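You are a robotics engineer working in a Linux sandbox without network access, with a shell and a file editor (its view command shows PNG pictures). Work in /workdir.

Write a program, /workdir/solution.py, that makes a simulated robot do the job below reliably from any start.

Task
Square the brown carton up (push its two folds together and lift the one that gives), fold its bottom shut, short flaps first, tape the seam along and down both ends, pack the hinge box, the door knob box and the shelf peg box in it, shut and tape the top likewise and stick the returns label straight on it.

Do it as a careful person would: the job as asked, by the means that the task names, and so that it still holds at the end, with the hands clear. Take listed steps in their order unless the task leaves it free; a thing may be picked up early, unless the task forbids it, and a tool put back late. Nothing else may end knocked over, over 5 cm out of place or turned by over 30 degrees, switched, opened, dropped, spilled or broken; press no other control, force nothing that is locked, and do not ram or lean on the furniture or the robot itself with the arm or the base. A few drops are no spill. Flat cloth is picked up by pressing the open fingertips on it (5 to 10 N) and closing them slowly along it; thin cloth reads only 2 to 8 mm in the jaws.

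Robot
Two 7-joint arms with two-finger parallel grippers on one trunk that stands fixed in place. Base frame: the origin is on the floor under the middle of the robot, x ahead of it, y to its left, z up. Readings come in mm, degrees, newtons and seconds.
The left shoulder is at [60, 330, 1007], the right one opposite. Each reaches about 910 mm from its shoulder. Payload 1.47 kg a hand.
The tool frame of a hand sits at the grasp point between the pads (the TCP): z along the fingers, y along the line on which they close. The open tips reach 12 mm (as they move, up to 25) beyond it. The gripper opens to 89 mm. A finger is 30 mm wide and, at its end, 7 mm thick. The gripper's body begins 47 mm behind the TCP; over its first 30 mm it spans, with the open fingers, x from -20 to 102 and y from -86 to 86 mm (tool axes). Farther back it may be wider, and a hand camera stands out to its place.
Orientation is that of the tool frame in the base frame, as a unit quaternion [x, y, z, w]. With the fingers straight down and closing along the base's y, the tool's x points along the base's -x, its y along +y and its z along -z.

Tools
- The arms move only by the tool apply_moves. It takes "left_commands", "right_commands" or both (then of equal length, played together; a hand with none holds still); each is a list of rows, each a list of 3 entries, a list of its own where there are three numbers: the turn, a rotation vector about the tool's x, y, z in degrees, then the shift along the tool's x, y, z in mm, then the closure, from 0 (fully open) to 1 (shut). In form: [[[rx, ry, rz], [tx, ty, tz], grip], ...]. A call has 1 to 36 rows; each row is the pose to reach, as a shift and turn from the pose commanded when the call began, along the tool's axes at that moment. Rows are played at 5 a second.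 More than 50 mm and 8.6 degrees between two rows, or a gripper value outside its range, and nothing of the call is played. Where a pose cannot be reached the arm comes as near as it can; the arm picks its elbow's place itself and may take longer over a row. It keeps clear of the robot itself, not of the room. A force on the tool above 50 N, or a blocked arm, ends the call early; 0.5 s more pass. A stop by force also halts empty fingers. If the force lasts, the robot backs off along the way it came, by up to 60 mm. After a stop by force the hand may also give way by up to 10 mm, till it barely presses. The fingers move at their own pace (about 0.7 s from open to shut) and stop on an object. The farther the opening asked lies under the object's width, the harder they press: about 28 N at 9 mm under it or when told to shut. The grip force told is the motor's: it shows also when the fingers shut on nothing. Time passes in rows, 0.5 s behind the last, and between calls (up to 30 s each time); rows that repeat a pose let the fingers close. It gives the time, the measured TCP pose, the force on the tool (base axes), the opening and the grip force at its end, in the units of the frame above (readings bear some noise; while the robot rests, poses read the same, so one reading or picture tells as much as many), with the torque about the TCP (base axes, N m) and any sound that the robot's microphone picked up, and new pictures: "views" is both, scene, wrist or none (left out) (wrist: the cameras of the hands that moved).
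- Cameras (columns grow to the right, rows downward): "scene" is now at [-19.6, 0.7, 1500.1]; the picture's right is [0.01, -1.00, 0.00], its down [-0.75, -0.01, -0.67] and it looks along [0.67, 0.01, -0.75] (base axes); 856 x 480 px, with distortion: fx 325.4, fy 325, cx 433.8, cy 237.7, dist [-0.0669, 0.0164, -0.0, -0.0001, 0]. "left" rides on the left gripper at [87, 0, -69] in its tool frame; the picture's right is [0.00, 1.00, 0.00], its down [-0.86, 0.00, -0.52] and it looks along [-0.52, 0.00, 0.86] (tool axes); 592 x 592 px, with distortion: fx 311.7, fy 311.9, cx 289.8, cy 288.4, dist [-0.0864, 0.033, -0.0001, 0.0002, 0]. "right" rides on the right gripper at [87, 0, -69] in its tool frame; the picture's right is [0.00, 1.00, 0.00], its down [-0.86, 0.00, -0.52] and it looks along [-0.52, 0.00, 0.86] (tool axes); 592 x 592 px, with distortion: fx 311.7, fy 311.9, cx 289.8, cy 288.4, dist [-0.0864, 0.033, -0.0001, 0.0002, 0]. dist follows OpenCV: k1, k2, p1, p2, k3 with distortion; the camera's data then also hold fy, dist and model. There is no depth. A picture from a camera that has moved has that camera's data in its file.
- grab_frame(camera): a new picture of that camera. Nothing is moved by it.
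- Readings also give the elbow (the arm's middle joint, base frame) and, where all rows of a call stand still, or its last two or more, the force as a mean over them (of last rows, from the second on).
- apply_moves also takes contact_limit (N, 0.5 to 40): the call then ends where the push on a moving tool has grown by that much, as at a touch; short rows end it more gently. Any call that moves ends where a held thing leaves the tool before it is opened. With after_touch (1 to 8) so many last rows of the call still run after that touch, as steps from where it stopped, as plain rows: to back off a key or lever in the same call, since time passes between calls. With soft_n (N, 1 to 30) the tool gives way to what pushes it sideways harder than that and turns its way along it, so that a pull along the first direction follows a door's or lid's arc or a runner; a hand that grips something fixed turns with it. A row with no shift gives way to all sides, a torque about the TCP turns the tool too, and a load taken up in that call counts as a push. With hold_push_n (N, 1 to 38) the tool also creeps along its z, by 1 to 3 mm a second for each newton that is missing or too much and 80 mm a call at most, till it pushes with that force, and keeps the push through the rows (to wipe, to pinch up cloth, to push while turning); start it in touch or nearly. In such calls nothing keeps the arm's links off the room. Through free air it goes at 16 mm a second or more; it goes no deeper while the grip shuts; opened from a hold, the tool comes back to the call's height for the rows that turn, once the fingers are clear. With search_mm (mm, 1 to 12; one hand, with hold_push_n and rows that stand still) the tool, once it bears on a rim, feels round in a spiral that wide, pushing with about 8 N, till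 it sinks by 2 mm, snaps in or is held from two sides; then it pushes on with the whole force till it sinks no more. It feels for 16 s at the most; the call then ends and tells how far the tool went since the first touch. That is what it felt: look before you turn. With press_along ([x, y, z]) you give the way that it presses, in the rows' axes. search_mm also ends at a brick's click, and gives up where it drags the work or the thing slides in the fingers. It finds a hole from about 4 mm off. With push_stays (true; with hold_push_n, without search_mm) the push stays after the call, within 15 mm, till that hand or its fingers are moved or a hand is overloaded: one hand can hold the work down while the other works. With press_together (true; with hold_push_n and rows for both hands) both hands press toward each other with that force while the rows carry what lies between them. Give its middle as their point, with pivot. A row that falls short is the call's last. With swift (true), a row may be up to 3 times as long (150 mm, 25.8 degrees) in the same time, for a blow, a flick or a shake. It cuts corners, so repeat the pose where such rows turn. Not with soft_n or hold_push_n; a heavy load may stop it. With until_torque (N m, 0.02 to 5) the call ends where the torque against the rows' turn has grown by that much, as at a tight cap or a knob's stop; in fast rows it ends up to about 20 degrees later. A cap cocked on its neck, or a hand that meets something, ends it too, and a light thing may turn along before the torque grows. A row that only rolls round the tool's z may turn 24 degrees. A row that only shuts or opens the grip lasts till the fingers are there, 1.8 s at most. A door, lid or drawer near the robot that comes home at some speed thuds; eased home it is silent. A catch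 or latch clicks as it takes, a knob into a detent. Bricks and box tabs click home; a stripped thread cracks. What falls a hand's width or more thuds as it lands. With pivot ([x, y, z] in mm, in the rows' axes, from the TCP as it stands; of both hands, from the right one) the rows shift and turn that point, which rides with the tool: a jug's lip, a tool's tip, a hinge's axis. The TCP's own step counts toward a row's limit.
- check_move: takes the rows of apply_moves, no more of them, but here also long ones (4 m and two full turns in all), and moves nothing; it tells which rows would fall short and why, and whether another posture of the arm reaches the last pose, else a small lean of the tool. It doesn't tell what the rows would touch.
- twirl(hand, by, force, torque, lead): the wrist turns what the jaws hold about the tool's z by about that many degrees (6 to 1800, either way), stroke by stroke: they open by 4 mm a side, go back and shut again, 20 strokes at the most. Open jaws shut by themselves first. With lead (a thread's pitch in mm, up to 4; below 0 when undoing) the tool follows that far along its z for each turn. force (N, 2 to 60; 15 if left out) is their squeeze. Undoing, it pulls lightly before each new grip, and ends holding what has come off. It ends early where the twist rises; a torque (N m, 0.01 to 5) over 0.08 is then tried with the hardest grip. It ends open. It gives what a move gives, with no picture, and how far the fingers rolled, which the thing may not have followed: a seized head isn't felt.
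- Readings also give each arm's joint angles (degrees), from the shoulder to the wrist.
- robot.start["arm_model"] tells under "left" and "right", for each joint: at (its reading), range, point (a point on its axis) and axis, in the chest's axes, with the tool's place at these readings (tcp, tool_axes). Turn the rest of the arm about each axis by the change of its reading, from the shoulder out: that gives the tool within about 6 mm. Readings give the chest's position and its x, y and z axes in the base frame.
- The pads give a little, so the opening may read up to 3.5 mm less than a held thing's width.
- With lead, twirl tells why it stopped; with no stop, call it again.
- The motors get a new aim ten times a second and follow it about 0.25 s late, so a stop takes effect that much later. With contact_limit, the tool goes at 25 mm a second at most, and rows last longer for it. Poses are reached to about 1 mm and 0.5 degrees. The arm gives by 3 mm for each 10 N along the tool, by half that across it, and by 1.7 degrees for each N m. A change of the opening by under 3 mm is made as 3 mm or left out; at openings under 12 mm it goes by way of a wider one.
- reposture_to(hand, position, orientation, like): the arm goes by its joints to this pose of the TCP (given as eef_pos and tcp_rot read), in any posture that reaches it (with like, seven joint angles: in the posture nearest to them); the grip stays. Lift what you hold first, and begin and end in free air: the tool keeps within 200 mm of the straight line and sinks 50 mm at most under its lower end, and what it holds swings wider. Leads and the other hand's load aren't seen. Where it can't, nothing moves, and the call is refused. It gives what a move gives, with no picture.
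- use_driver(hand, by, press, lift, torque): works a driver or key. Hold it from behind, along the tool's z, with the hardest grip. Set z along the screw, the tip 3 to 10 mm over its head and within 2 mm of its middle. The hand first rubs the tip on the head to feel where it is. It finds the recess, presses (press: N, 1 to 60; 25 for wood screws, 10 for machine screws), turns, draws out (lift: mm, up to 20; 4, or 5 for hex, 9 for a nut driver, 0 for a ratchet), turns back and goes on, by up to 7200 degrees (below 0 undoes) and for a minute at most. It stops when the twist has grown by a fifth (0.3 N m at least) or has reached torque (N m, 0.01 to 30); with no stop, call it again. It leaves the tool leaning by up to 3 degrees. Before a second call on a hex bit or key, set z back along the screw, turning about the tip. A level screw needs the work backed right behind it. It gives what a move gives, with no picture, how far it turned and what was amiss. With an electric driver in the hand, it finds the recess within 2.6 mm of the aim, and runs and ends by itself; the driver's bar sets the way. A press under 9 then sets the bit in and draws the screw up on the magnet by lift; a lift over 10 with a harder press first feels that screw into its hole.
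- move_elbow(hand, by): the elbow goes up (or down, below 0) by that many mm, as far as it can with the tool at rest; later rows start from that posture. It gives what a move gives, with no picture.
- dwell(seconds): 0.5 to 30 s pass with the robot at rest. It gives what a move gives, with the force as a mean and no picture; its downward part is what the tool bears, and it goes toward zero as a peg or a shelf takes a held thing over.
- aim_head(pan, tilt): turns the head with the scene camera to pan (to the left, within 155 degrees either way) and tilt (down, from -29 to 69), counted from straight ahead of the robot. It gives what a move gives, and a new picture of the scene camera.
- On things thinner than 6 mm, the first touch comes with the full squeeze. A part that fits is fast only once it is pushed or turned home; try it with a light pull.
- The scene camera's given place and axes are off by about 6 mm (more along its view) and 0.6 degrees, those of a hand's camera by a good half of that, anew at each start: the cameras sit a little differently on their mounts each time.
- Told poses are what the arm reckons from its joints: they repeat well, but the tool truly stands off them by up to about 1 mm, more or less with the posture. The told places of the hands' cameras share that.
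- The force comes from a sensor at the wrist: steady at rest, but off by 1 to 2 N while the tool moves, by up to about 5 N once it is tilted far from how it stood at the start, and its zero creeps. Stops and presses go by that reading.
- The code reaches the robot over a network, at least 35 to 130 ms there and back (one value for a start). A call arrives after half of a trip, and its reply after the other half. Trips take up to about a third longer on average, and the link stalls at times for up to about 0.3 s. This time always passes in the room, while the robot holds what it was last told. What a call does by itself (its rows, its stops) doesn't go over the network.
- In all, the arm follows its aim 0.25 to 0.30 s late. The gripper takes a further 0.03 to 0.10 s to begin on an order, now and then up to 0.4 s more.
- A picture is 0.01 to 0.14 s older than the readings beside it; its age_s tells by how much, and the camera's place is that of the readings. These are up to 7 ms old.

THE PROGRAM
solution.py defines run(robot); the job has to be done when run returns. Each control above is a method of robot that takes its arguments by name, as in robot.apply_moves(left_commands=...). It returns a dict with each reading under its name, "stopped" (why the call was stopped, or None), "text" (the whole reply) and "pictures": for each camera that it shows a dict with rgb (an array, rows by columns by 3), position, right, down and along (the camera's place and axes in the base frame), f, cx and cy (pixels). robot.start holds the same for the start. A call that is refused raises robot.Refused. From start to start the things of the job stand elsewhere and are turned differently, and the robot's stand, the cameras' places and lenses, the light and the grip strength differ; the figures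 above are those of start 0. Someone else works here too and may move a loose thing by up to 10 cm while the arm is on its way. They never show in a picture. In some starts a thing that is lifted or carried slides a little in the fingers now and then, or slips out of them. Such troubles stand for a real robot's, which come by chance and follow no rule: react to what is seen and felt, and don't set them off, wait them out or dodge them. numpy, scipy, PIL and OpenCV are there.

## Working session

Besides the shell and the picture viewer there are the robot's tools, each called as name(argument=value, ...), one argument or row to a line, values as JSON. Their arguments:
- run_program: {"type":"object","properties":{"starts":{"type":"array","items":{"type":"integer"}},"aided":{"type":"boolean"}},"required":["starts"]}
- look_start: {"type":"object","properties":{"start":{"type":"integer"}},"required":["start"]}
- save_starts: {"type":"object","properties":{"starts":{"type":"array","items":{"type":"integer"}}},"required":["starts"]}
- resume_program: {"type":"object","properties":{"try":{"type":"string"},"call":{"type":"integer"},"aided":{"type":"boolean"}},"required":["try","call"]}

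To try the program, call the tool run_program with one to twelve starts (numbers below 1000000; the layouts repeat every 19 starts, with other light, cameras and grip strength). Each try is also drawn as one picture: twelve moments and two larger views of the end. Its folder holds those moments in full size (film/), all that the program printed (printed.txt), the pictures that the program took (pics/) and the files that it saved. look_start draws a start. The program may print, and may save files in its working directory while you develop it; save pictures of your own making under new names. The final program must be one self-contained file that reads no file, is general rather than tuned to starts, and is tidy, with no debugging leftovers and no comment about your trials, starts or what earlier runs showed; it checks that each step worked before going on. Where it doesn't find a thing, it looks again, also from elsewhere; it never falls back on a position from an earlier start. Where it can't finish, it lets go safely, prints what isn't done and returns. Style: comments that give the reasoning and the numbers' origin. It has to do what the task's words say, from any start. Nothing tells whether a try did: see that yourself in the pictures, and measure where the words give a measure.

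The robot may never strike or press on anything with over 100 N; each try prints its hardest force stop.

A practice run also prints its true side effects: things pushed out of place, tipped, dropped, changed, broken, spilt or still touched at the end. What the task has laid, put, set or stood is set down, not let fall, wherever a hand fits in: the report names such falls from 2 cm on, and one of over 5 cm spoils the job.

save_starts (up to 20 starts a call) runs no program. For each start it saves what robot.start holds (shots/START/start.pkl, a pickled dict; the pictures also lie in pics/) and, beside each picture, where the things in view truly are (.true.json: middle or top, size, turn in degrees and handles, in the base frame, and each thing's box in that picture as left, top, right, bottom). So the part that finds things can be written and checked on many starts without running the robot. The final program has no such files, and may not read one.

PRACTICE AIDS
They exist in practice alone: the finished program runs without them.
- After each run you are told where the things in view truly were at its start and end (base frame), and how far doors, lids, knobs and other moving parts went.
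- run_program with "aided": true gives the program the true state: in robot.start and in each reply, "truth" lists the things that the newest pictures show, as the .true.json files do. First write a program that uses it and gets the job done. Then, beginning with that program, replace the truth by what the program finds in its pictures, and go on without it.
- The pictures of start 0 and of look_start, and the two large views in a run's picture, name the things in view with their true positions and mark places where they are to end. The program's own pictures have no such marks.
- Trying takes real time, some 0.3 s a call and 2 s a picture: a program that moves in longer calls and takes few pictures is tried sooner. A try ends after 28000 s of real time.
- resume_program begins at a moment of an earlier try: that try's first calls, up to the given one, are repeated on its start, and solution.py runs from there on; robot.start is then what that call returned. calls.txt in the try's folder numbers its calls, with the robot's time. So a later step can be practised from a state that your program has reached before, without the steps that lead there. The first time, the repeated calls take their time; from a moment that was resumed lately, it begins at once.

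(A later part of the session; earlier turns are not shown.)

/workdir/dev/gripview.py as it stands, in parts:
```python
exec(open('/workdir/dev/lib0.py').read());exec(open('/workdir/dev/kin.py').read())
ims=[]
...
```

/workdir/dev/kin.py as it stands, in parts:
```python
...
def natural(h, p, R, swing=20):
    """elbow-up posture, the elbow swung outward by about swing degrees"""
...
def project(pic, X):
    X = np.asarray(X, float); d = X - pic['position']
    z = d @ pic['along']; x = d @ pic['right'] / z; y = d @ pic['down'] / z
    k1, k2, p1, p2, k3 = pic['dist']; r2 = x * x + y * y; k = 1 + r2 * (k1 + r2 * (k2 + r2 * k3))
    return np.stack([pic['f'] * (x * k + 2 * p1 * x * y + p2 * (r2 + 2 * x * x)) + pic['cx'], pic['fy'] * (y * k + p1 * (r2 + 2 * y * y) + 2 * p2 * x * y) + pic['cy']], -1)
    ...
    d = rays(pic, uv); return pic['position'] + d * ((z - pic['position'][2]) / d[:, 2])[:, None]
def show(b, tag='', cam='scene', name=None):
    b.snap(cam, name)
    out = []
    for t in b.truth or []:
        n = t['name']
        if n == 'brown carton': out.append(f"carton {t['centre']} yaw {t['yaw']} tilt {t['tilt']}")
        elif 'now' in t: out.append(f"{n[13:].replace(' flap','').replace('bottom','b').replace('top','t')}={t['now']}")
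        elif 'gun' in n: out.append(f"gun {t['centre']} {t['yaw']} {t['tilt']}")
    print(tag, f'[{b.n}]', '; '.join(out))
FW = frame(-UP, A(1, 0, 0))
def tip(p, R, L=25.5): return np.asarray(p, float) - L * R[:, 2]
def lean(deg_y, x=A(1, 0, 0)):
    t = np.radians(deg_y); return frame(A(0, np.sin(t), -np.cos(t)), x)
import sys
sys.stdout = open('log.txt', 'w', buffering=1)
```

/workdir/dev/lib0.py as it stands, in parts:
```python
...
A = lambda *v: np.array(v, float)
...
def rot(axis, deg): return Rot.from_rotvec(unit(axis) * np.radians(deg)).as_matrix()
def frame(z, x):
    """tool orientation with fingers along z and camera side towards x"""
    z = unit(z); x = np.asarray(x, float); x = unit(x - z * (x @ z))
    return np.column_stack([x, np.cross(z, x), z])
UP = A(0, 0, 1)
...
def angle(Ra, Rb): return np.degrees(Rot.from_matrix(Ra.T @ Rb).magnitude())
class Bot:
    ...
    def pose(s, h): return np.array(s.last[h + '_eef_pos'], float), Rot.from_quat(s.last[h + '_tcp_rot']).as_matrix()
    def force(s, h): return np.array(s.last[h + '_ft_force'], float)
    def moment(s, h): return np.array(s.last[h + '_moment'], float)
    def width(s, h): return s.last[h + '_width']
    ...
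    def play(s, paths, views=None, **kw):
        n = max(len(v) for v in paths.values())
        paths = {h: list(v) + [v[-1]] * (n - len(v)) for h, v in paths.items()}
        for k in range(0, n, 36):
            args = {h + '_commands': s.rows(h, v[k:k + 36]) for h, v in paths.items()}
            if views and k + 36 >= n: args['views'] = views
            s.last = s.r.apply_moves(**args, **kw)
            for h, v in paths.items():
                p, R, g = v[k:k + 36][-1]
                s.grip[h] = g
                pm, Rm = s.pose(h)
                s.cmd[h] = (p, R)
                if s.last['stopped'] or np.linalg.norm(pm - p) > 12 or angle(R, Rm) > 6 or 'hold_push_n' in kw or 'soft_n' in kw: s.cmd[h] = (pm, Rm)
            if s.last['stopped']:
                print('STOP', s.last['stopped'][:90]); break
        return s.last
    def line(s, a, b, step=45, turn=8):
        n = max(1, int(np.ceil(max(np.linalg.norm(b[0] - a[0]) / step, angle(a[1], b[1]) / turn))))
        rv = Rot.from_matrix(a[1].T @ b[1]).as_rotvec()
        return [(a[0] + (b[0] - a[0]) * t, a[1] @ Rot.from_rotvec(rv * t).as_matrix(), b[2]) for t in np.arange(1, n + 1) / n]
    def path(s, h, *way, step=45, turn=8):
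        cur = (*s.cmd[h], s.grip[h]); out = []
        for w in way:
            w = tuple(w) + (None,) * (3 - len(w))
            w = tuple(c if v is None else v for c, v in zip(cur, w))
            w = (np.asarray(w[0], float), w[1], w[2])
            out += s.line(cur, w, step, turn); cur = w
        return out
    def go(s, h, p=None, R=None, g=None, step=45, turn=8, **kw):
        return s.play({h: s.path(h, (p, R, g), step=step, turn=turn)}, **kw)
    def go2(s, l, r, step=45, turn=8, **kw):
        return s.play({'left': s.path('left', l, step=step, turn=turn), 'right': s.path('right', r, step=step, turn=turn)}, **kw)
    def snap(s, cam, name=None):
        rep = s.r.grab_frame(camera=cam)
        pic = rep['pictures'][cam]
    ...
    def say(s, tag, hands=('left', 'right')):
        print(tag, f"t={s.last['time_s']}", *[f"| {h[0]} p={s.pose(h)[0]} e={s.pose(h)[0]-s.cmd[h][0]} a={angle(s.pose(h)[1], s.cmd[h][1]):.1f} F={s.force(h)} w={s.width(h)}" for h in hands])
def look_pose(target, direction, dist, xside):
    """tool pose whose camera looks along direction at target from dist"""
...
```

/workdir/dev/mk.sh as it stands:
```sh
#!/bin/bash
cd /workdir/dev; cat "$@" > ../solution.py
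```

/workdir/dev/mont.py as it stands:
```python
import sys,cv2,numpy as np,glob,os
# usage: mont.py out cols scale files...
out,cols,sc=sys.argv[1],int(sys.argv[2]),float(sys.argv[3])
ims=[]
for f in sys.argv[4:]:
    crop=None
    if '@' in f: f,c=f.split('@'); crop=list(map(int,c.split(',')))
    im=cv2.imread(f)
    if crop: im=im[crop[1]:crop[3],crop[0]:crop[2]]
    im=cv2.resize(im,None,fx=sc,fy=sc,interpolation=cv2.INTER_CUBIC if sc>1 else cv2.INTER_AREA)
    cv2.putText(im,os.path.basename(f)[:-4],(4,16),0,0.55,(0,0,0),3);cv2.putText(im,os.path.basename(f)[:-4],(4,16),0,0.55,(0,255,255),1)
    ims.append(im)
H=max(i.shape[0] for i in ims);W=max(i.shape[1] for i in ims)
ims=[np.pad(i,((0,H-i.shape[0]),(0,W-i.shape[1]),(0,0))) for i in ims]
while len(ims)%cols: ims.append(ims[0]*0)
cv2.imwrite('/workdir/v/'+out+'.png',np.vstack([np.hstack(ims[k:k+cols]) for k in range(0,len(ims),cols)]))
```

```bash
cd /workdir/dev && tail -4 ../runs/011_start0/calls.txt; python3 - <<'EOF'
s=open('lib0.py').read()
s=s.replace("""                if s.last['stopped'] or np.linalg.norm(pm - p) > 12 or angle(R, Rm) > 6 or""","""                if s.last['stopped'] or np.linalg.norm(pm - p) > 12 + 1.3 * np.linalg.norm(s.force(h)) or angle(R, Rm) > 8 or""")
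s=s.replace("""    def go2(s, l, r, step=45, turn=8, **kw):
        return s.play({'left': s.path('left', l, step=step, turn=turn), 'right': s.path('right', r, step=step, turn=turn)}, **kw)""","""    def go2(s, l, r, step=45, turn=8, **kw):
        P = {'left': s.path('left', l, step=step, turn=turn), 'right': s.path('right', r, step=step, turn=turn)}
        n = max(len(v) for v in P.values())
        return s.play({h: s.line((*s.cmd[h], 0), v[-1], n=n) for h, v in P.items()}, **kw)""")
s=s.replace("""def line(s, a, b, step=45, turn=8):
        n = max(1,""","""def line(s, a, b, step=45, turn=8, n=1):
        n = max(n,""")
s=s.replace("""f"| {h[0]} p={s.pose(h)[0]} e={s.pose(h)[0]-s.cmd[h][0]} a={angle(s.pose(h)[1], s.cmd[h][1]):.1f} F={s.force(h)} w={s.width(h)}" for h in hands])""","""f"| {h[0]} p={s.pose(h)[0]} e={s.pose(h)[0]-s.cmd[h][0]} F={s.force(h)}" + (f" w={s.width(h)}" if 0.3 < s.width(h) < 88 else '') for h in hands])""")
open('lib0.py','w').write(s)
s=open('kin.py').read()
i=s.index('def show('); j=s.index('FW = frame')
s=s[:i]+'''def show(b, tag='', cam='scene', name=None):
    b.snap(cam, name)
    T = {t['name']: t for t in b.truth or []}
    out = []
    if 'brown carton' in T: t = T['brown carton']; out.append(f"C {t['centre']} y{t['yaw']} t{t['tilt']}")
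    th = [T[f'brown carton {w} wall']['now'] if w != 'back' else 180 - T['brown carton back wall']['now'] for w in ('left', 'right', 'back') if f'brown carton {w} wall' in T]
    if th: out.append(f'th={th[0]:.1f}')
    for e in ('bottom', 'top'):
        out.append(e[0] + ':' + ' '.join(f"{w[0].upper()}{T[f'brown carton {w} {e} flap']['now']:.0f}" for w in ('left', 'right', 'front', 'back') if f'brown carton {w} {e} flap' in T))
    if 'red tape gun' in T: t = T['red tape gun']; out.append(f"gun {t['centre']} y{t['yaw']} t{t['tilt']}")
    print('   ', tag, f'[{b.n}]', '; '.join(out).replace('.0', ''))
'''+s[j:]
open('kin.py','w').write(s)
EOF
cat > e3.py <<'EOF'
def run(robot):
    b = Bot(robot)
    b.cmd['left'] = (A(629.9, -38.9, 745.1), lean(-7)); b.cmd['right'] = (A(628.9, -408.5, 794.5), lean(8))
    tl = A(629.9, -32.9, 745.1) + 25.5 * lean(-7)[:, 2]
    tr = A(628.9, -421.4, 754.5) + 25.5 * lean(8)[:, 2]
    for th, d, ll, rl, dn in ((20, 10, 7, 8, 0), (30, 8, 7, 10, 1), (40, 6, 10, 15, 3), (50, 4, 18, 20, 5), (60, 3, 28, 25, 8), (75, 1, 38, 30, 10), (90, 0, 45, 35, 12), (105, 0, 58, 35, 12)):
        t = np.radians(th)
        RL, RR = lean(-ll), lean(rl)
        b.go2((tip(tl + A(0, -d, 7 * np.sin(np.radians(ll))), RL), RL), (tip(tr + A(0, d + 150 * (1 - np.cos(t)), 150 * np.sin(t) - 5.2) - dn * A(0, -np.cos(t), np.sin(t)), RR), RR), step=4, turn=3)
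        b.say(f'th {th}'); show(b)
    for k in range(3):
        b.go('right', b.cmd['right'][0] + A(0, -35, 0), step=8); b.say('rel'); show(b)
    robot.dwell(seconds=10); show(b)
EOF
./mk.sh lib0.py kin.py e3.py
```

```text
29 37.4 s apply_moves
30 37.5 s grab_frame
31 39.8 s apply_moves
32 39.9 s grab_frame
```

resume_program(
  try="011_start0",
  call=31,
  aided=true,
)

```text
start 0: the program ran to its end; ended at 75 s after 24 calls; force stops 0; side effects: returns label is still touched; returns back is still touched; picture: runs/012_start0/film.png
truly, at the start (base frame, mm): brown carton middle [629.0, -155.0, 722.0], turned -90.0 degrees; hinge box middle [530.0, 106.0, 738.0], turned -142.0 degrees; brown carton inside top [584.0, -155.0, 798.0], turned -90.0 degrees; door knob box middle [532.0, 223.0, 739.0], turned 119.0 degrees; shelf peg box middle [667.0, 103.0, 735.0], turned 161.0 degrees; returns label middle [791.0, 58.0, 795.0], turned -121.0 degrees; brown carton back bottom flap middle [539.0, -305.0, 731.0], turned to 0.0 degrees (shut 90.0, open 0.0); brown carton front bottom flap middle [540.0, -155.0, 722.0], turned to 0.0 degrees (shut 90.0, open 0.0); brown carton left bottom flap middle [544.0, -120.0, 728.0], turned to 0.0 degrees (shut 90.0, open 0.0); brown carton back wall middle [628.0, -305.0, 731.0], turned to 178.0 degrees (shut 90.0, open 0.0); brown carton left wall middle [629.0, -120.0, 728.0], turned to 2.0 degrees (shut 90.0, open 0.0)
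truly, at the end (base frame, mm): brown carton middle [629.0, -154.0, 722.0], turned -90.0 degrees; hinge box middle [530.0, 106.0, 738.0], turned -142.0 degrees; door knob box middle [532.0, 223.0, 739.0], turned 119.0 degrees; shelf peg box middle [667.0, 103.0, 735.0], turned 161.0 degrees; returns label middle [791.0, 58.0, 795.0], turned -122.0 degrees; brown carton left wall middle [629.0, -76.0, 791.0], turned to 62.6 degrees (shut 90.0, open 0.0); brown carton right wall middle [629.0, -300.0, 789.0], turned to 62.6 degrees (shut 90.0, open 0.0); brown carton left top flap middle [714.0, -76.0, 791.0], turned to 0.0 degrees (shut 90.0, open 0.0); brown carton left bottom flap middle [544.0, -76.0, 791.0], turned to 0.0 degrees (shut 90.0, open 0.0); brown carton back wall middle [629.0, -222.0, 859.0], turned to 117.4 degrees (shut 90.0, open 0.0); brown carton right bottom flap middle [544.0, -300.0, 789.0], turned to -0.0 degrees (shut 90.0, open 0.0); brown carton right top flap middle [714.0, -300.0, 789.0], turned to -0.0 degrees (shut 90.0, open 0.0); brown carton back bottom flap middle [540.0, -222.0, 859.0], turned to 0.0 degrees (shut 90.0, open 0.0); brown carton back top flap middle [718.0, -223.0, 859.0], turned to 0.0 degrees (shut 90.0, open 0.0); brown carton front top flap middle [718.0, -154.0, 722.0], turned to 0.0 degrees (shut 90.0, open 0.0); brown carton front bottom flap middle [541.0, -153.0, 722.0], turned to 0.0 degrees (shut 90.0, open 0.0)
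truly, parts that move: brown carton back bottom flap turns from 90 (shut) to 0 (open) degrees: 0 at the start, 0 to 0 on the way, 0 at the end; brown carton front bottom flap turns from 90 (shut) to 0 (open) degrees: 0 at the start, 0 to 0 on the way, 0 at the end; brown carton left bottom flap turns from 90 (shut) to 0 (open) degrees: 0 at the start, 0 to 0 on the way, 0 at the end; brown carton back wall turns from 90 (shut) to 0 (open) degrees: 178 at the start, 68.6 to 178 on the way, 117.4 at the end; brown carton left wall turns from 90 (shut) to 0 (open) degrees: 2 at the start, 2 to 111.4 on the way, 62.6 at the end; brown carton right wall turns from 90 (shut) to 0 (open) degrees: 2 at the start, 2 to 111.4 on the way, 62.6 at the end; brown carton left top flap turns from 90 (shut) to 0 (open) degrees: 0 at the start, 0 to 0 on the way, 0 at the end; brown carton right top flap turns from 90 (shut) to 0 (open) degrees: -0 at the start, -0 to -0 on the way, -0 at the end
```

```bash
/workdir/dev/L 200
```

```text
runs/012_start0
th 20 t=41.0 | l p=[633.6 -33.9 745.8] e=[ 3.7  9.  -0.2] F=[-0.5 10.8  2.6] | r p=[ 629.7 -411.7  801.7] e=[ 0.8 -9.3  1.1] F=[ 0.3 -9.8  1. ]
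     [1] C [632, -152, 722] y-91 t0; th=20.5; b:L0 R-0 F0 B0; t:L0 R-0 F0 B0
th 30 t=43.2 | l p=[633.5 -33.5 745.7] e=[ 3.6  7.4 -0.3] F=[-0.4  9.7  2.2] | r p=[ 629.7 -400.6  825.6] e=[ 0.8 -7.3  1.9] F=[-0.2 -8.4  2.2]
     [2] C [632, -153, 722] y-91 t0; th=30.8; b:L0 R-0 F0 B0; t:L0 R-0 F0 B0
th 40 t=45.2 | l p=[633.1 -31.7 746. ] e=[ 3.2  5.9 -0.1] F=[0.4 6.9 2. ] | r p=[ 629.8 -386.9  846.3] e=[ 0.9 -5.8  3.1] F=[-0.1 -7.1  3.5]
     [3] C [631, -153, 722] y-91 t0; th=41.3; b:L0 R-0 F0 B0; t:L0 R-0 F0 B0
th 50 t=47.2 | l p=[631.4 -28.4 744.7] e=[ 1.5  3.7 -1.5] F=[ 0.   5.2 -0.4] | r p=[ 629.9 -370.4  861.3] e=[ 1.  -4.6  2.2] F=[ 0.2 -5.5  3.6]
     [4] C [630, -153, 722] y-90 t0; th=51; b:L0 R-0 F0 B0; t:L0 R-0 F0 B0; gun [662, -556, 749] y10 t0
th 60 t=49.4 | l p=[630.6 -23.3 743.7] e=[ 0.7  3.7 -1.9] F=[-0.5  4.8 -1.4] | r p=[ 630.5 -350.1  874.2] e=[ 1.6 -3.5  4.1] F=[ 1.4 -4.5  4.8]
     [5] C [630, -151, 723] y-90 t0; th=61; b:L0 R-0 F0 B0; t:L0 R-0 F0 B0
th 75 t=52.0 | l p=[631.  -19.4 742.9] e=[ 1.1  1.9 -1.3] F=[-0.8  5.  -0.5] | r p=[ 630.7 -319.4  886.6] e=[ 1.8 -3.6  5.2] F=[ 0.2 -4.4  8.5]
     [6] C [630, -151, 724] y-90 t1; th=75.2; b:L0 R-0 F0 B0; t:L0 R-0 F0 B0
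th 90 t=54.7 | l p=[629.4 -19.1 743.8] e=[-0.5 -1.1  1. ] F=[-1.3  0.7  1.9] | r p=[ 628.8 -282.6  882.5] e=[-0.1 -0.1 -0.4] F=[ 0.1 -1.6  0.7]
     [7] C [629, -154, 722] y-90 t0; th=91.2; b:L0 R-0 F0 B0; t:L0 R-0 F0 B0
th 105 t=57.5 | l p=[630.  -22.4 748.9] e=[ 0.1 -8.   9.7] F=[-2.4 -6.4 13. ] | r p=[ 628.5 -246.4  878. ] e=[-0.4  0.4 -0.2] F=[ 0.1 -1.6  0.7]
     [8] C [629, -165, 727] y-90 t1; th=111.4; b:L0 R-0 F0 B0; t:L0 R-0 F0 B0
rel t=59.3 | l p=[629.6 -22.7 749.9] e=[-0.3 -8.3 10.7] F=[-0.7 -7.5 13.5] | r p=[ 628.7 -281.7  878. ] e=[-0.2  0.1 -0.2] F=[-0.1 -0.5  0.7]
     [9] C [629, -161, 722] y-90 t0; th=95.1; b:L0 R-0 F0 B0; t:L0 R-0 F0 B0
rel t=61.8 | l p=[629.6 -22.5 749.9] e=[-0.3 -8.1 10.7] F=[-1.3 -7.  13.6] | r p=[ 628.5 -316.4  878.2] e=[-0.4  0.4 -0. ] F=[ 0.2 -0.6 -0.1]
     [10] C [629, -156, 723] y-90 t1; th=79; b:L0 R-0 F0 B0; t:L0 R-0 F0 B0
rel t=63.6 | l p=[629.6 -22.5 749.9] e=[-0.3 -8.1 10.7] F=[-1.4 -7.3 13.5] | r p=[ 628.8 -351.2  878. ] e=[-0.1  0.6 -0.2] F=[ 0.  -0.3  0.1]
     [11] C [629, -154, 722] y-90 t0; th=62.7; b:L0 R-0 F0 B0; t:L0 R-0 F0 B0
     [12] C [629, -154, 722] y-90 t0; th=62.6; b:L0 R-0 F0 B0; t:L0 R-0 F0 B0
```

```bash
cd /workdir/runs/012_start0; python3 ../../dev/mont.py a 2 2 007_scene.png@330,100,730,330 011_scene.png@330,100,730,330
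```

```text
(no output)
```

View /workdir/v/a.png

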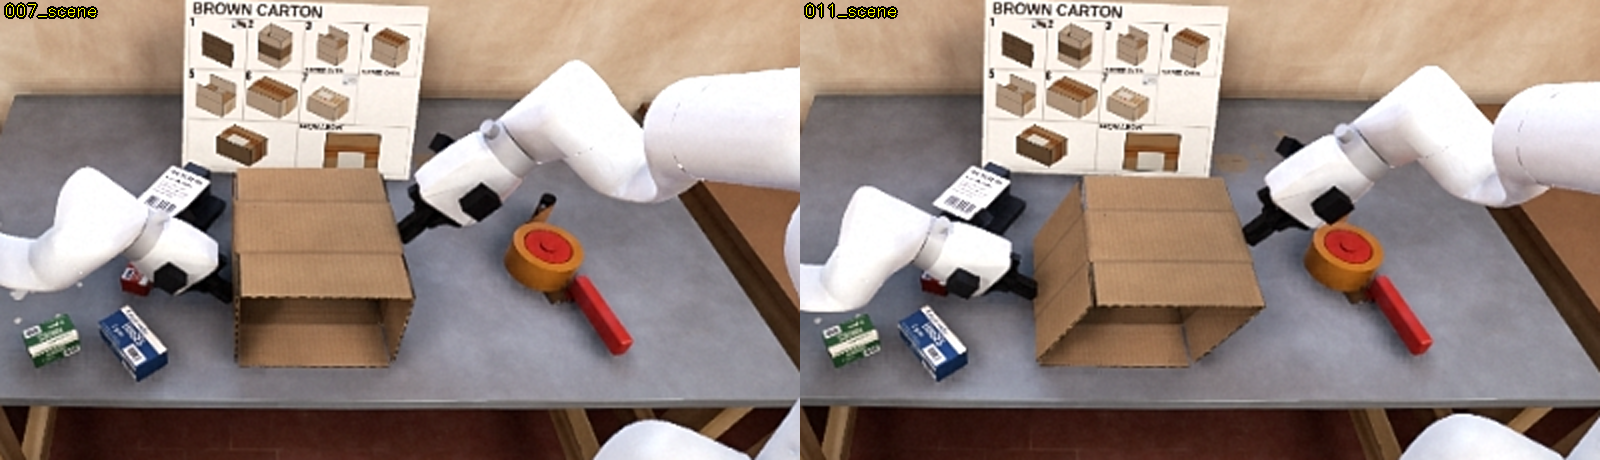

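```bash
cd /workdir/runs/004_start0; cat > ../../dev/rect.py <<'EOF'
exec(open('/workdir/dev/lib0.py').read());exec(open('/workdir/dev/kin.py').read().replace("sys.stdout = open","_ = 0 and open"))
def rect(pic, O, U, V, ur, vr, s=3, grid=20):
    us=np.arange(ur[0],ur[1],1/s); vs=np.arange(vr[1],vr[0],-1/s)
    X,Y=np.meshgrid(us,vs)
    P=O+X[...,None]*U+Y[...,None]*V
    uv=project(pic,P).astype(np.float32)
    im=cv2.remap(pic['rgb'],uv[...,0],uv[...,1],cv2.INTER_CUBIC)[:,:,::-1].copy()
    if grid:
      ov=im.copy()
      for x in range(-1000,1000,grid):
        if ur[0]<x<ur[1]: cv2.line(ov,(int((x-ur[0])*s),0),(int((x-ur[0])*s),im.shape[0]),(0,255,0) if x==0 else (255,255,0),1); cv2.putText(im,str(x),(int((x-ur[0])*s)-10,im.shape[0]-3),0,.35,(0,255,255))
        if vr[0]<x<vr[1]: cv2.line(ov,(0,int((vr[1]-x)*s)),(im.shape[1],int((vr[1]-x)*s)),(0,255,0) if x==0 else (255,255,0),1); cv2.putText(im,str(x),(0,int((vr[1]-x)*s)),0,.4,(0,255,255))
      im=cv2.addWeighted(im,.7,ov,.3,0)
    return im
def ld(n): return pickle.load(open(n+'.pkl','rb'))[0]
EOF
python3 - <<'EOF'
exec(open('/workdir/dev/rect.py').read())
R=rot(UP,10)
a=rect(ld('gun_top'),A(662,-556,773),R[:,0],R[:,1],(-170,170),(-80,80))
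b=rect(ld('../003_start0/001_right'),A(662,-556,768),R[:,0],R[:,1],(-170,170),(-80,80))
c=rect(ld('gun_top2'),A(662,-556,773),R[:,0],R[:,1],(85,170),(-50,30),s=6,grid=10)
d=rect(ld('gun_top2'),A(662,-556,723),R[:,0],R[:,1],(85,170),(-50,30),s=6,grid=10)
cv2.imwrite('/workdir/v/a.png',np.vstack([np.hstack([a,c]),np.hstack([b,d])]))
EOF
```

```text
(no output)
```

View /workdir/v/a.png

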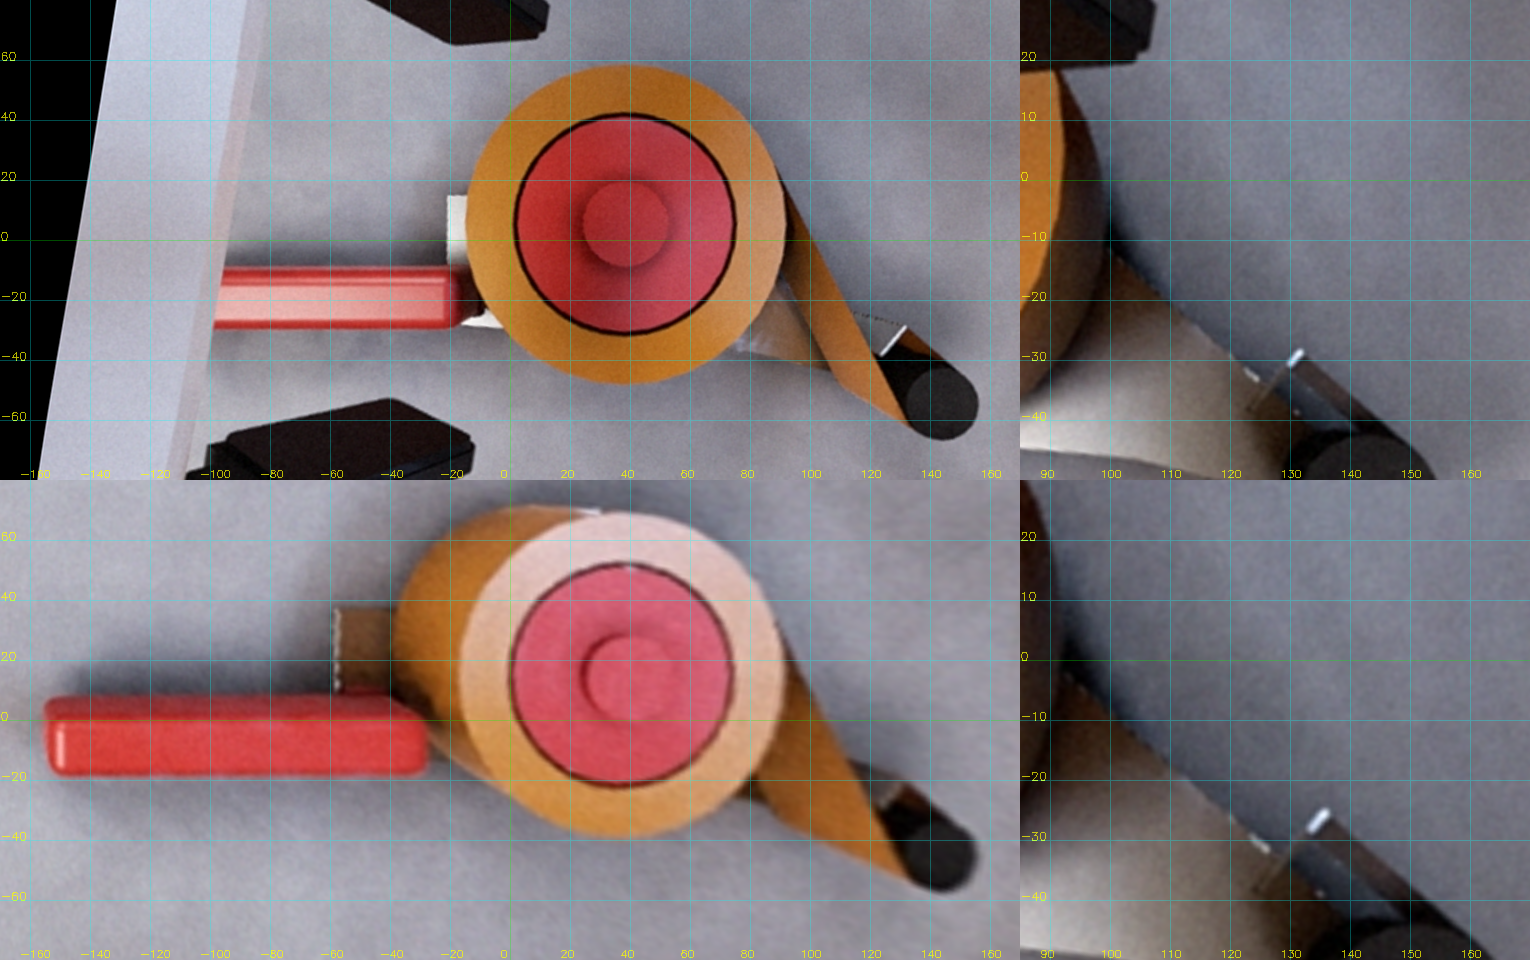

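```bash
cd /workdir/dev && cat > gun0.py <<'EOF'
ROLLER = A(235, -34, 0)     # in the gun's frame, from the handle's middle
def gun_R(d, beta):
    """gun frame for travel along d with the handle leaning beta degrees from upright towards d"""
    t = np.radians(beta); u = -(UP * np.cos(t) + d * np.sin(t)); w = np.cross(UP, d)
    return np.column_stack([u, np.cross(w, u), w])
def grip_in_gun(alpha, along):
    t = np.radians(alpha)
    return A(along, 0, 3), frame(A(np.sin(t), 0, -np.cos(t)), A(1, 0, 0))
def tool_for(roller, G, gp, gR): return roller + G @ (gp - ROLLER), G @ gR
EOF
cat > e4.py <<'EOF'
def run(robot):
    b = Bot(robot)
    b.go2((A(450, 250, 1050),), (A(500, -450, 1000),))
    G = rot(UP, 10); H = A(573, -589, 749)
    gp, gR = grip_in_gun(30, 25)
    p, R = H + G @ gp, G @ gR
    b.repost('right', p + A(0, 0, 150), R); print(b.q('right'))
    b.go('right', p + A(0, 0, 60), g=.4); b.snap('right'); b.go('right', p, step=15); b.say('at', ['right']); print(b.moment('right').round(2).tolist())
    b.go('right', g=1); b.go('right'); b.say('grip', ['right']); print(b.last['right_grasp_force']); b.snap('right')
    b.go('right', p + A(0, 0, 50), step=8); b.last = robot.dwell(seconds=1); b.say('lift', ['right']); print(b.moment('right').round(2).tolist()); show(b); b.snap('right')
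    b.go('right', p + A(0, 0, 250), step=20); show(b)
    d = A(-1, 0, 0)
    G2 = gun_R(d, 30)
    p2, R2 = tool_for(A(760, -450, 820), G2, gp, gR); print(p2, R2, natural('right', p2, R2))
    b.go('right', p2, R2, step=20, turn=5); b.last = robot.dwell(seconds=1); b.say('up', ['right']); print(b.q('right'), b.moment('right').round(2).tolist()); show(b); b.snap('right'); print([t for t in b.truth if 'gun' in t['name']])
EOF
./mk.sh lib0.py kin.py gun0.py e4.py
```

```text
(no output)
```

run_program(
  starts=[0],
  aided=true,
)

```text
start 0: the program ran to its end; ended at 24 s after 18 calls; force stops 0; side effects: returns gun is still touched; picture: runs/013_start0/film.png
truly, at the start (base frame, mm): brown carton middle [629.0, -155.0, 722.0], turned -90.0 degrees; hinge box middle [530.0, 106.0, 738.0], turned -142.0 degrees; brown carton inside top [584.0, -155.0, 798.0], turned -90.0 degrees; door knob box middle [532.0, 223.0, 739.0], turned 119.0 degrees; shelf peg box middle [667.0, 103.0, 735.0], turned 161.0 degrees; returns label middle [791.0, 58.0, 795.0], turned -121.0 degrees; brown carton back bottom flap middle [539.0, -305.0, 731.0], turned to 0.0 degrees (shut 90.0, open 0.0); brown carton front bottom flap middle [540.0, -155.0, 722.0], turned to 0.0 degrees (shut 90.0, open 0.0); brown carton left bottom flap middle [544.0, -120.0, 728.0], turned to 0.0 degrees (shut 90.0, open 0.0); brown carton back wall middle [628.0, -305.0, 731.0], turned to 178.0 degrees (shut 90.0, open 0.0); brown carton left wall middle [629.0, -120.0, 728.0], turned to 2.0 degrees (shut 90.0, open 0.0)
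truly, at the end (base frame, mm): brown carton middle [629.0, -155.0, 722.0], turned -90.0 degrees; hinge box middle [530.0, 106.0, 738.0], turned -142.0 degrees; brown carton inside top [584.0, -155.0, 798.0], turned -90.0 degrees; door knob box middle [532.0, 223.0, 739.0], turned 119.0 degrees; shelf peg box middle [667.0, 103.0, 735.0], turned 161.0 degrees; returns label middle [791.0, 58.0, 795.0], turned -121.0 degrees; red tape gun middle [734.0, -438.0, 964.0], turned 27.0 degrees; brown carton back top flap middle [717.0, -305.0, 731.0], turned to 0.0 degrees (shut 90.0, open 0.0); brown carton back wall middle [628.0, -305.0, 731.0], turned to 178.0 degrees (shut 90.0, open 0.0); brown carton back bottom flap middle [539.0, -305.0, 731.0], turned to 0.0 degrees (shut 90.0, open 0.0); brown carton front top flap middle [717.0, -155.0, 722.0], turned to 0.0 degrees (shut 90.0, open 0.0); brown carton left top flap middle [714.0, -120.0, 728.0], turned to 0.0 degrees (shut 90.0, open 0.0); brown carton front bottom flap middle [540.0, -155.0, 722.0], turned to 0.0 degrees (shut 90.0, open 0.0); brown carton left wall middle [629.0, -120.0, 728.0], turned to 2.0 degrees (shut 90.0, open 0.0)
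truly, parts that move: brown carton back bottom flap turns from 90 (shut) to 0 (open) degrees: 0 at the start, 0 to 0 on the way, 0 at the end; brown carton front bottom flap turns from 90 (shut) to 0 (open) degrees: 0 at the start, 0 to 0 on the way, 0 at the end; brown carton left bottom flap turns from 90 (shut) to 0 (open) degrees: 0 at the start, 0 to 0 on the way, 0 at the end; brown carton back wall turns from 90 (shut) to 0 (open) degrees: 178 at the start, 178 to 178 on the way, 178 at the end; brown carton left wall turns from 90 (shut) to 0 (open) degrees: 2 at the start, 2 to 2 on the way, 2 at the end; brown carton back top flap turns from 90 (shut) to 0 (open) degrees: 0 at the start, 0 to 0 on the way, 0 at the end; brown carton right wall turns from 90 (shut) to 0 (open) degrees: 2 at the start, 2 to 2 on the way, 2 at the end; brown carton right bottom flap turns from 90 (shut) to 0 (open) degrees: -0 at the start, -0 to -0 on the way, -0 at the end
```

```bash
/workdir/dev/L 250; cd /workdir; cd $(ls -d runs/* | tail -1); python3 ../../dev/mont.py a 3 0.9 001_right.png 002_right.png 004_right.png 007_right.png 006_scene.png@300,0,856,400
```

```text
runs/013_start0
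[-47.5  16.3  19.8 117.4  30.4  26.6 -64.4]
at t=8.1 | r p=[ 597.7 -585.   752.9] e=[ 0.1 -0.3  0.9] F=[-0.2  0.1  0.3] w=52.8
[-0.02, 0.02, 0.0]
grip t=10.2 | r p=[ 597.6 -584.7  752. ] e=[-0. -0.  0.] F=[ 0.3 -0.4  0.3] w=21.9
28.0
lift t=13.9 | r p=[ 597.  -585.   801.5] e=[-0.6 -0.3 -0.5] F=[ 0.2  0.1 -3.4] w=21.9
[-0.15, 0.42, -0.02]
     [3] C [629, -155, 722] y-90 t0; th=2; b:F0 B0; t:B0; gun [663, -555, 785] y10 t15
     [5] C [629, -155, 722] y-90 t0; th=2; b:R-0 B0; t:R-0 B0; gun [663, -555, 985] y10 t15
[ 684.4 -453.  1018.9] [[ 0.4 -0.9  0.2]
 [-0.5  0.   0.9]
 [-0.8 -0.5 -0.4]] (array([-44. ,  43.6,  21.5,  67.5,  48.1,  88.1,  36.8]), np.float64(0.0033612454817570523))
up t=23.7 | r p=[ 684.4 -453.1 1018.2] e=[-0.  -0.1 -0.7] F=[ 0.   0.  -3.9] w=21.9
[-42.1  43.   18.3  67.5  50.   88.9  36.1] [-0.1, 0.27, 0.0]
     [6] C [629, -155, 722] y-90 t0; th=2; b:R-0 F0 B0; t:L0 R-0 F0 B0; gun [734, -438, 964] y27 t102
[{'name': 'red tape gun', 'centre': [734.0, -438.0, 964.0], 'size': [307.0, 125.0, 58.0], 'yaw': 27.0, 'tilt': 102, 'foot_top_z': [798.0, 1130.0], 'handles': [[674.0, -462.0, 1034.0]]}]
```

View /workdir/v/a.png

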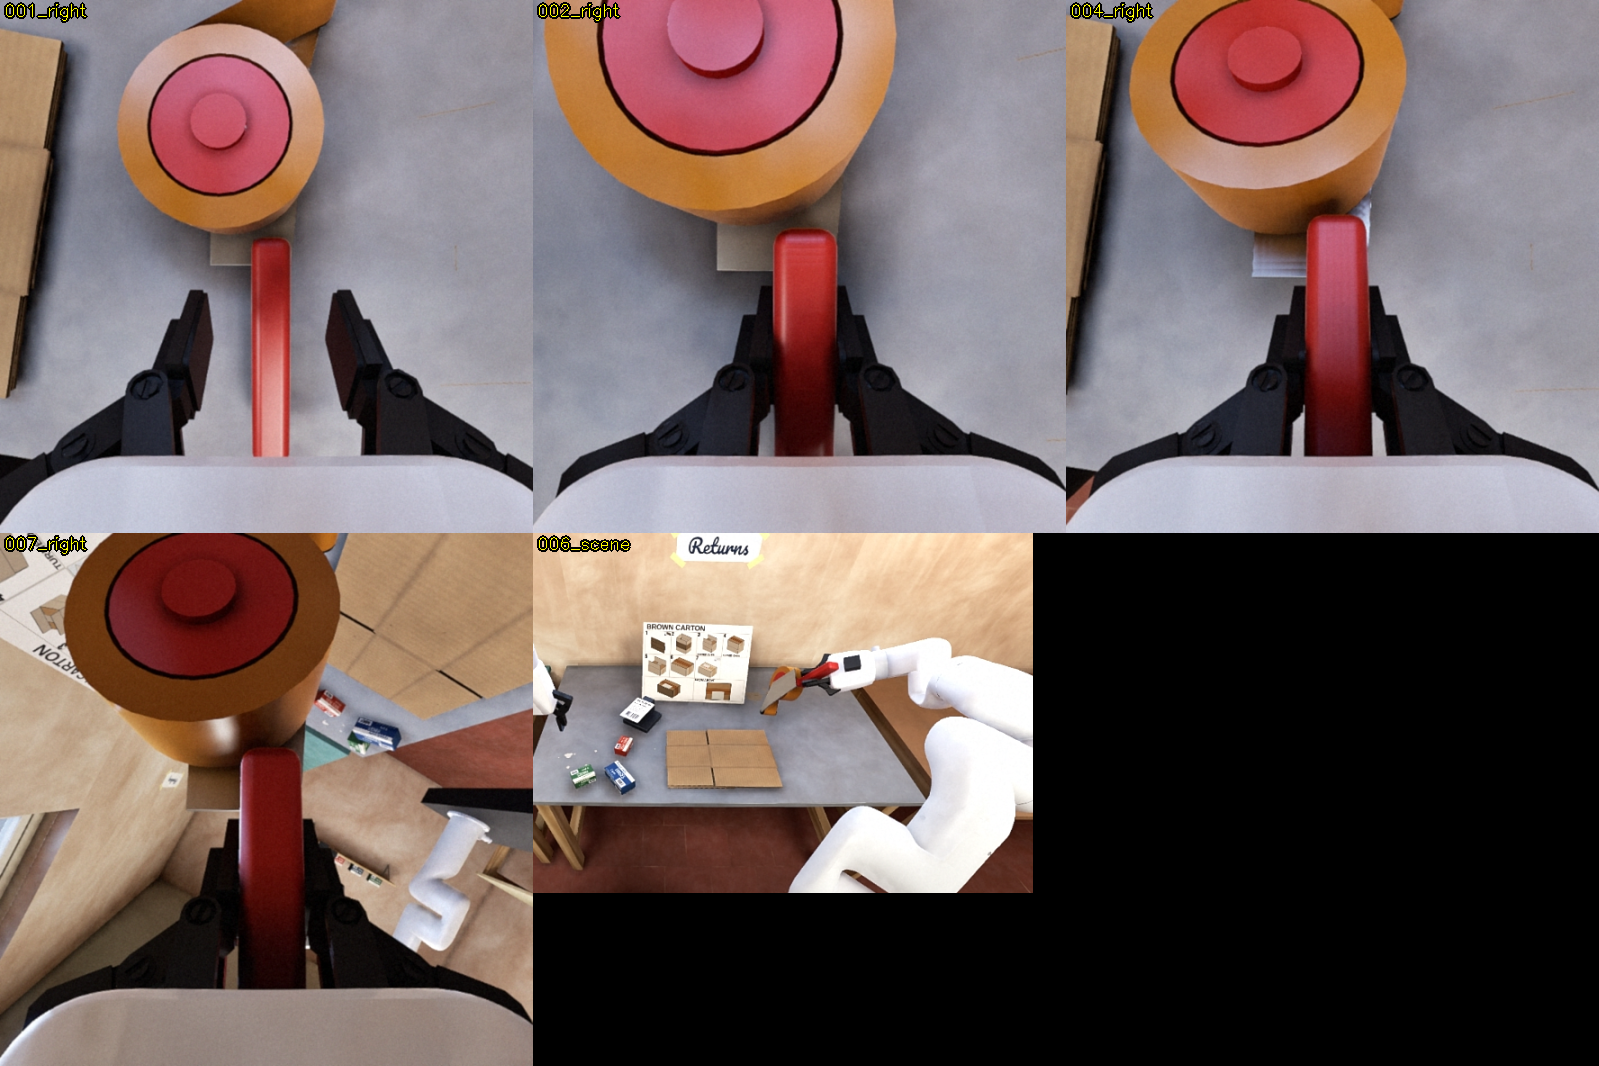

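```bash
cd /workdir/dev && sed -i 's/return A(along, 0, 3), frame/return A(along, 0, 2), frame/' gun0.py && cat > e4.py <<'EOF'
def gt(b): 
    print('      ', [(t['centre'], t['yaw'], t['tilt'], t['handles']) for t in b.truth if 'gun' in t['name']])
def run(robot):
    b = Bot(robot)
    b.go2((A(450, 250, 1050),), (A(500, -450, 1000),))
    G = rot(UP, 10); H = A(573, -589, 749)
    gp, gR = grip_in_gun(47, 35)
    p, R = H + G @ gp, G @ gR
    b.repost('right', p + A(0, 0, 150), R); print(b.q('right'))
    b.go('right', p + A(0, 0, 20), g=.4); b.go('right', p - A(0, 0, 6), step=2, contact_limit=2); b.say('at', ['right']); print(b.moment('right').round(2).tolist())
    b.go('right', g=1); b.go('right'); b.say('grip', ['right']); b.snap('right')
    gp = G.T @ (b.pose('right')[0] - H); print(gp)
    b.go('right', p + A(0, 0, 50), step=8); b.last = robot.dwell(seconds=1); b.say('lift', ['right']); print(b.moment('right').round(2).tolist()); b.snap('right'); gt(b)
    b.go('right', p + A(0, 0, 250), step=20)
    d = A(-1, 0, 0)
    G2 = gun_R(d, 30)
    p2, R2 = tool_for(A(760, -460, 760), G2, gp, gR); print(p2, natural('right', p2, R2))
    b.go('right', p2 + A(0, 0, 60), R2, step=20, turn=5); b.go('right', p2); b.last = robot.dwell(seconds=1); b.say('up', ['right']); print(b.q('right'), b.moment('right').round(2).tolist()); b.snap('right'); gt(b); print(G2 @ -ROLLER + A(760, -460, 760))
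    p, R = look_pose(A(690, -460, 760), A(0, -1, -0.6), 330, UP)
    b.repost('left', p, R); b.snap('left')
    b.go('right', p2 - A(0, 0, 40), step=3, contact_limit=3); b.say('touch', ['right'])
    b.go('right', b.cmd['right'][0] - A(0, 0, 4)); b.say('press', ['right']); print(b.moment('right').round(2).tolist()); b.snap('left')
    for k in range(5):
        b.go('right', b.cmd['right'][0] + d * (10 if k < 2 else 40), step=5); b.say('run', ['right']); print(b.moment('right').round(2).tolist()); b.snap('left'); gt(b)
EOF
./mk.sh lib0.py kin.py gun0.py e4.py
```

```text
(no output)
```

run_program(
  starts=[0],
  aided=true,
)

```text
start 0: the program crashed; ended at 27 s after 16 calls; force stops 0; side effects: returns gun is still touched; picture: runs/014_start0/film.png
truly, at the start (base frame, mm): brown carton middle [629.0, -155.0, 722.0], turned -90.0 degrees; hinge box middle [530.0, 106.0, 738.0], turned -142.0 degrees; brown carton inside top [584.0, -155.0, 798.0], turned -90.0 degrees; door knob box middle [532.0, 223.0, 739.0], turned 119.0 degrees; shelf peg box middle [667.0, 103.0, 735.0], turned 161.0 degrees; returns label middle [791.0, 58.0, 795.0], turned -121.0 degrees; brown carton back bottom flap middle [539.0, -305.0, 731.0], turned to 0.0 degrees (shut 90.0, open 0.0); brown carton front bottom flap middle [540.0, -155.0, 722.0], turned to 0.0 degrees (shut 90.0, open 0.0); brown carton left bottom flap middle [544.0, -120.0, 728.0], turned to 0.0 degrees (shut 90.0, open 0.0); brown carton back wall middle [628.0, -305.0, 731.0], turned to 178.0 degrees (shut 90.0, open 0.0); brown carton left wall middle [629.0, -120.0, 728.0], turned to 2.0 degrees (shut 90.0, open 0.0)
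truly, at the end (base frame, mm): brown carton middle [629.0, -155.0, 722.0], turned -90.0 degrees; hinge box middle [530.0, 106.0, 738.0], turned -142.0 degrees; brown carton inside top [584.0, -155.0, 798.0], turned -90.0 degrees; door knob box middle [532.0, 223.0, 739.0], turned 119.0 degrees; shelf peg box middle [667.0, 103.0, 735.0], turned 161.0 degrees; returns label middle [791.0, 58.0, 795.0], turned -121.0 degrees; red tape gun middle [733.0, -459.0, 906.0], turned 1.0 degrees; brown carton right top flap middle [713.0, -340.0, 724.0], turned to -0.0 degrees (shut 90.0, open 0.0); brown carton right wall middle [628.0, -340.0, 724.0], turned to 2.0 degrees (shut 90.0, open 0.0); brown carton back top flap middle [717.0, -305.0, 731.0], turned to 0.0 degrees (shut 90.0, open 0.0); brown carton back wall middle [628.0, -305.0, 731.0], turned to 178.0 degrees (shut 90.0, open 0.0); brown carton back bottom flap middle [539.0, -305.0, 731.0], turned to 0.0 degrees (shut 90.0, open 0.0); brown carton front top flap middle [717.0, -155.0, 722.0], turned to 0.0 degrees (shut 90.0, open 0.0); brown carton left top flap middle [714.0, -120.0, 728.0], turned to 0.0 degrees (shut 90.0, open 0.0); brown carton front bottom flap middle [540.0, -155.0, 722.0], turned to 0.0 degrees (shut 90.0, open 0.0); brown carton left wall middle [629.0, -120.0, 728.0], turned to 2.0 degrees (shut 90.0, open 0.0)
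truly, parts that move: brown carton back bottom flap turns from 90 (shut) to 0 (open) degrees: 0 at the start, 0 to 0 on the way, 0 at the end; brown carton front bottom flap turns from 90 (shut) to 0 (open) degrees: 0 at the start, 0 to 0 on the way, 0 at the end; brown carton left bottom flap turns from 90 (shut) to 0 (open) degrees: 0 at the start, 0 to 0 on the way, 0 at the end; brown carton back wall turns from 90 (shut) to 0 (open) degrees: 178 at the start, 178 to 178 on the way, 178 at the end; brown carton left wall turns from 90 (shut) to 0 (open) degrees: 2 at the start, 2 to 2 on the way, 2 at the end; brown carton back top flap turns from 90 (shut) to 0 (open) degrees: 0 at the start, 0 to 0 on the way, 0 at the end; brown carton front top flap turns from 90 (shut) to 0 (open) degrees: 0 at the start, 0 to 0 on the way, 0 at the end; brown carton right wall turns from 90 (shut) to 0 (open) degrees: 2 at the start, 2 to 2 on the way, 2 at the end
Traceback (most recent call last):
  File "solution.py", line 194, in run
    b.repost('left', p, R); b.snap('left')
    ~~~~~~~~^^^^^^^^^^^^^^
  File "solution.py", line 130, in _repost
    s.last = s.r.reposture_to(hand=h, position=[float(v) for v in p], orientation=Rot.from_matrix(R).as_quat().tolist(), like=[float(v) for v in like])
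             ~~~~~~~~~~~~~~~~^^^^^^^^^^^^^^^^^^^^^^^^^^^^^^^^^^^^^^^^^^^^^^^^^^^^^^^^^^^^^^^^^^^^^^^^^^^^^^^^^^^^^^^^^^^^^^^^^^^^^^^^^^^^^^^^^^^^^^^^^^
Refused: it found no way there; nothing moved
```

```bash
/workdir/dev/L 250; cd /workdir; cd $(ls -d runs/* | tail -1); python3 ../../dev/mont.py a 3 0.9 002_right.png 004_left.png 005_left.png 007_left.png 008_left.png 010_left.png
```

```text
runs/014_start0
[ -49.1   17.1   21.6  119.4   75.1   23.2 -106.3]
STOP stopped in row 13 (right hand): the force on the tool changed by as much as was asked; the
at t=9.8 | r p=[ 607.6 -583.4  749. ] e=[0. 0. 0.] F=[-0.2  0.1  0.3] w=52.8
[0.0, 0.03, 0.0]
grip t=12.4 | r p=[ 607.4 -582.9  749.5] e=[-0.2  0.5  0.5] F=[ 0.  -1.5  2.2] w=21.9
[34.9  0.   0.5]
lift t=16.4 | r p=[ 607.1 -582.5  800.7] e=[-0.4  0.4 -0.3] F=[ 0.1  0.  -3.8] w=21.9
[-0.14, 0.39, 0.0]
       [([662.0, -555.0, 800.0], 10.0, 1, [[572.0, -588.0, 801.0]])]
[ 689.4 -460.5  950.3] (array([-46.4,  36.3,  26.7,  85.4,  39.8,  64.1,  34.2]), np.float64(0.014109744398814104))
up t=26.9 | r p=[ 689.1 -459.5  949.8] e=[-0.3  1.  -0.5] F=[-0.2  0.1 -4. ] w=21.9
[-36.8  34.1  13.4  85.3  47.7  67.5  30.3] [-0.02, 0.24, -0.02]
       [([733.0, -459.0, 906.0], 1.0, 90, [[671.0, -460.0, 979.0]])]
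[ 671.9 -460.   980.5]
IK residual left 15.456558339820385
REFUSED it found no way there; nothing moved[ WARN:0@0.020] global loadsave.cpp:275 findDecoder imread_('004_left.png'): can't open/read file: check file path/integrity
Traceback (most recent call last):
  File "/workdir/runs/014_start0/../../dev/mont.py", line 10, in <module>
    im=cv2.resize(im,None,fx=sc,fy=sc,interpolation=cv2.INTER_CUBIC if sc>1 else cv2.INTER_AREA)
cv2.error: OpenCV(4.12.0) /io/opencv/modules/imgproc/src/resize.cpp:4208: error: (-215:Assertion failed) !ssize.empty() in function 'resize'
```

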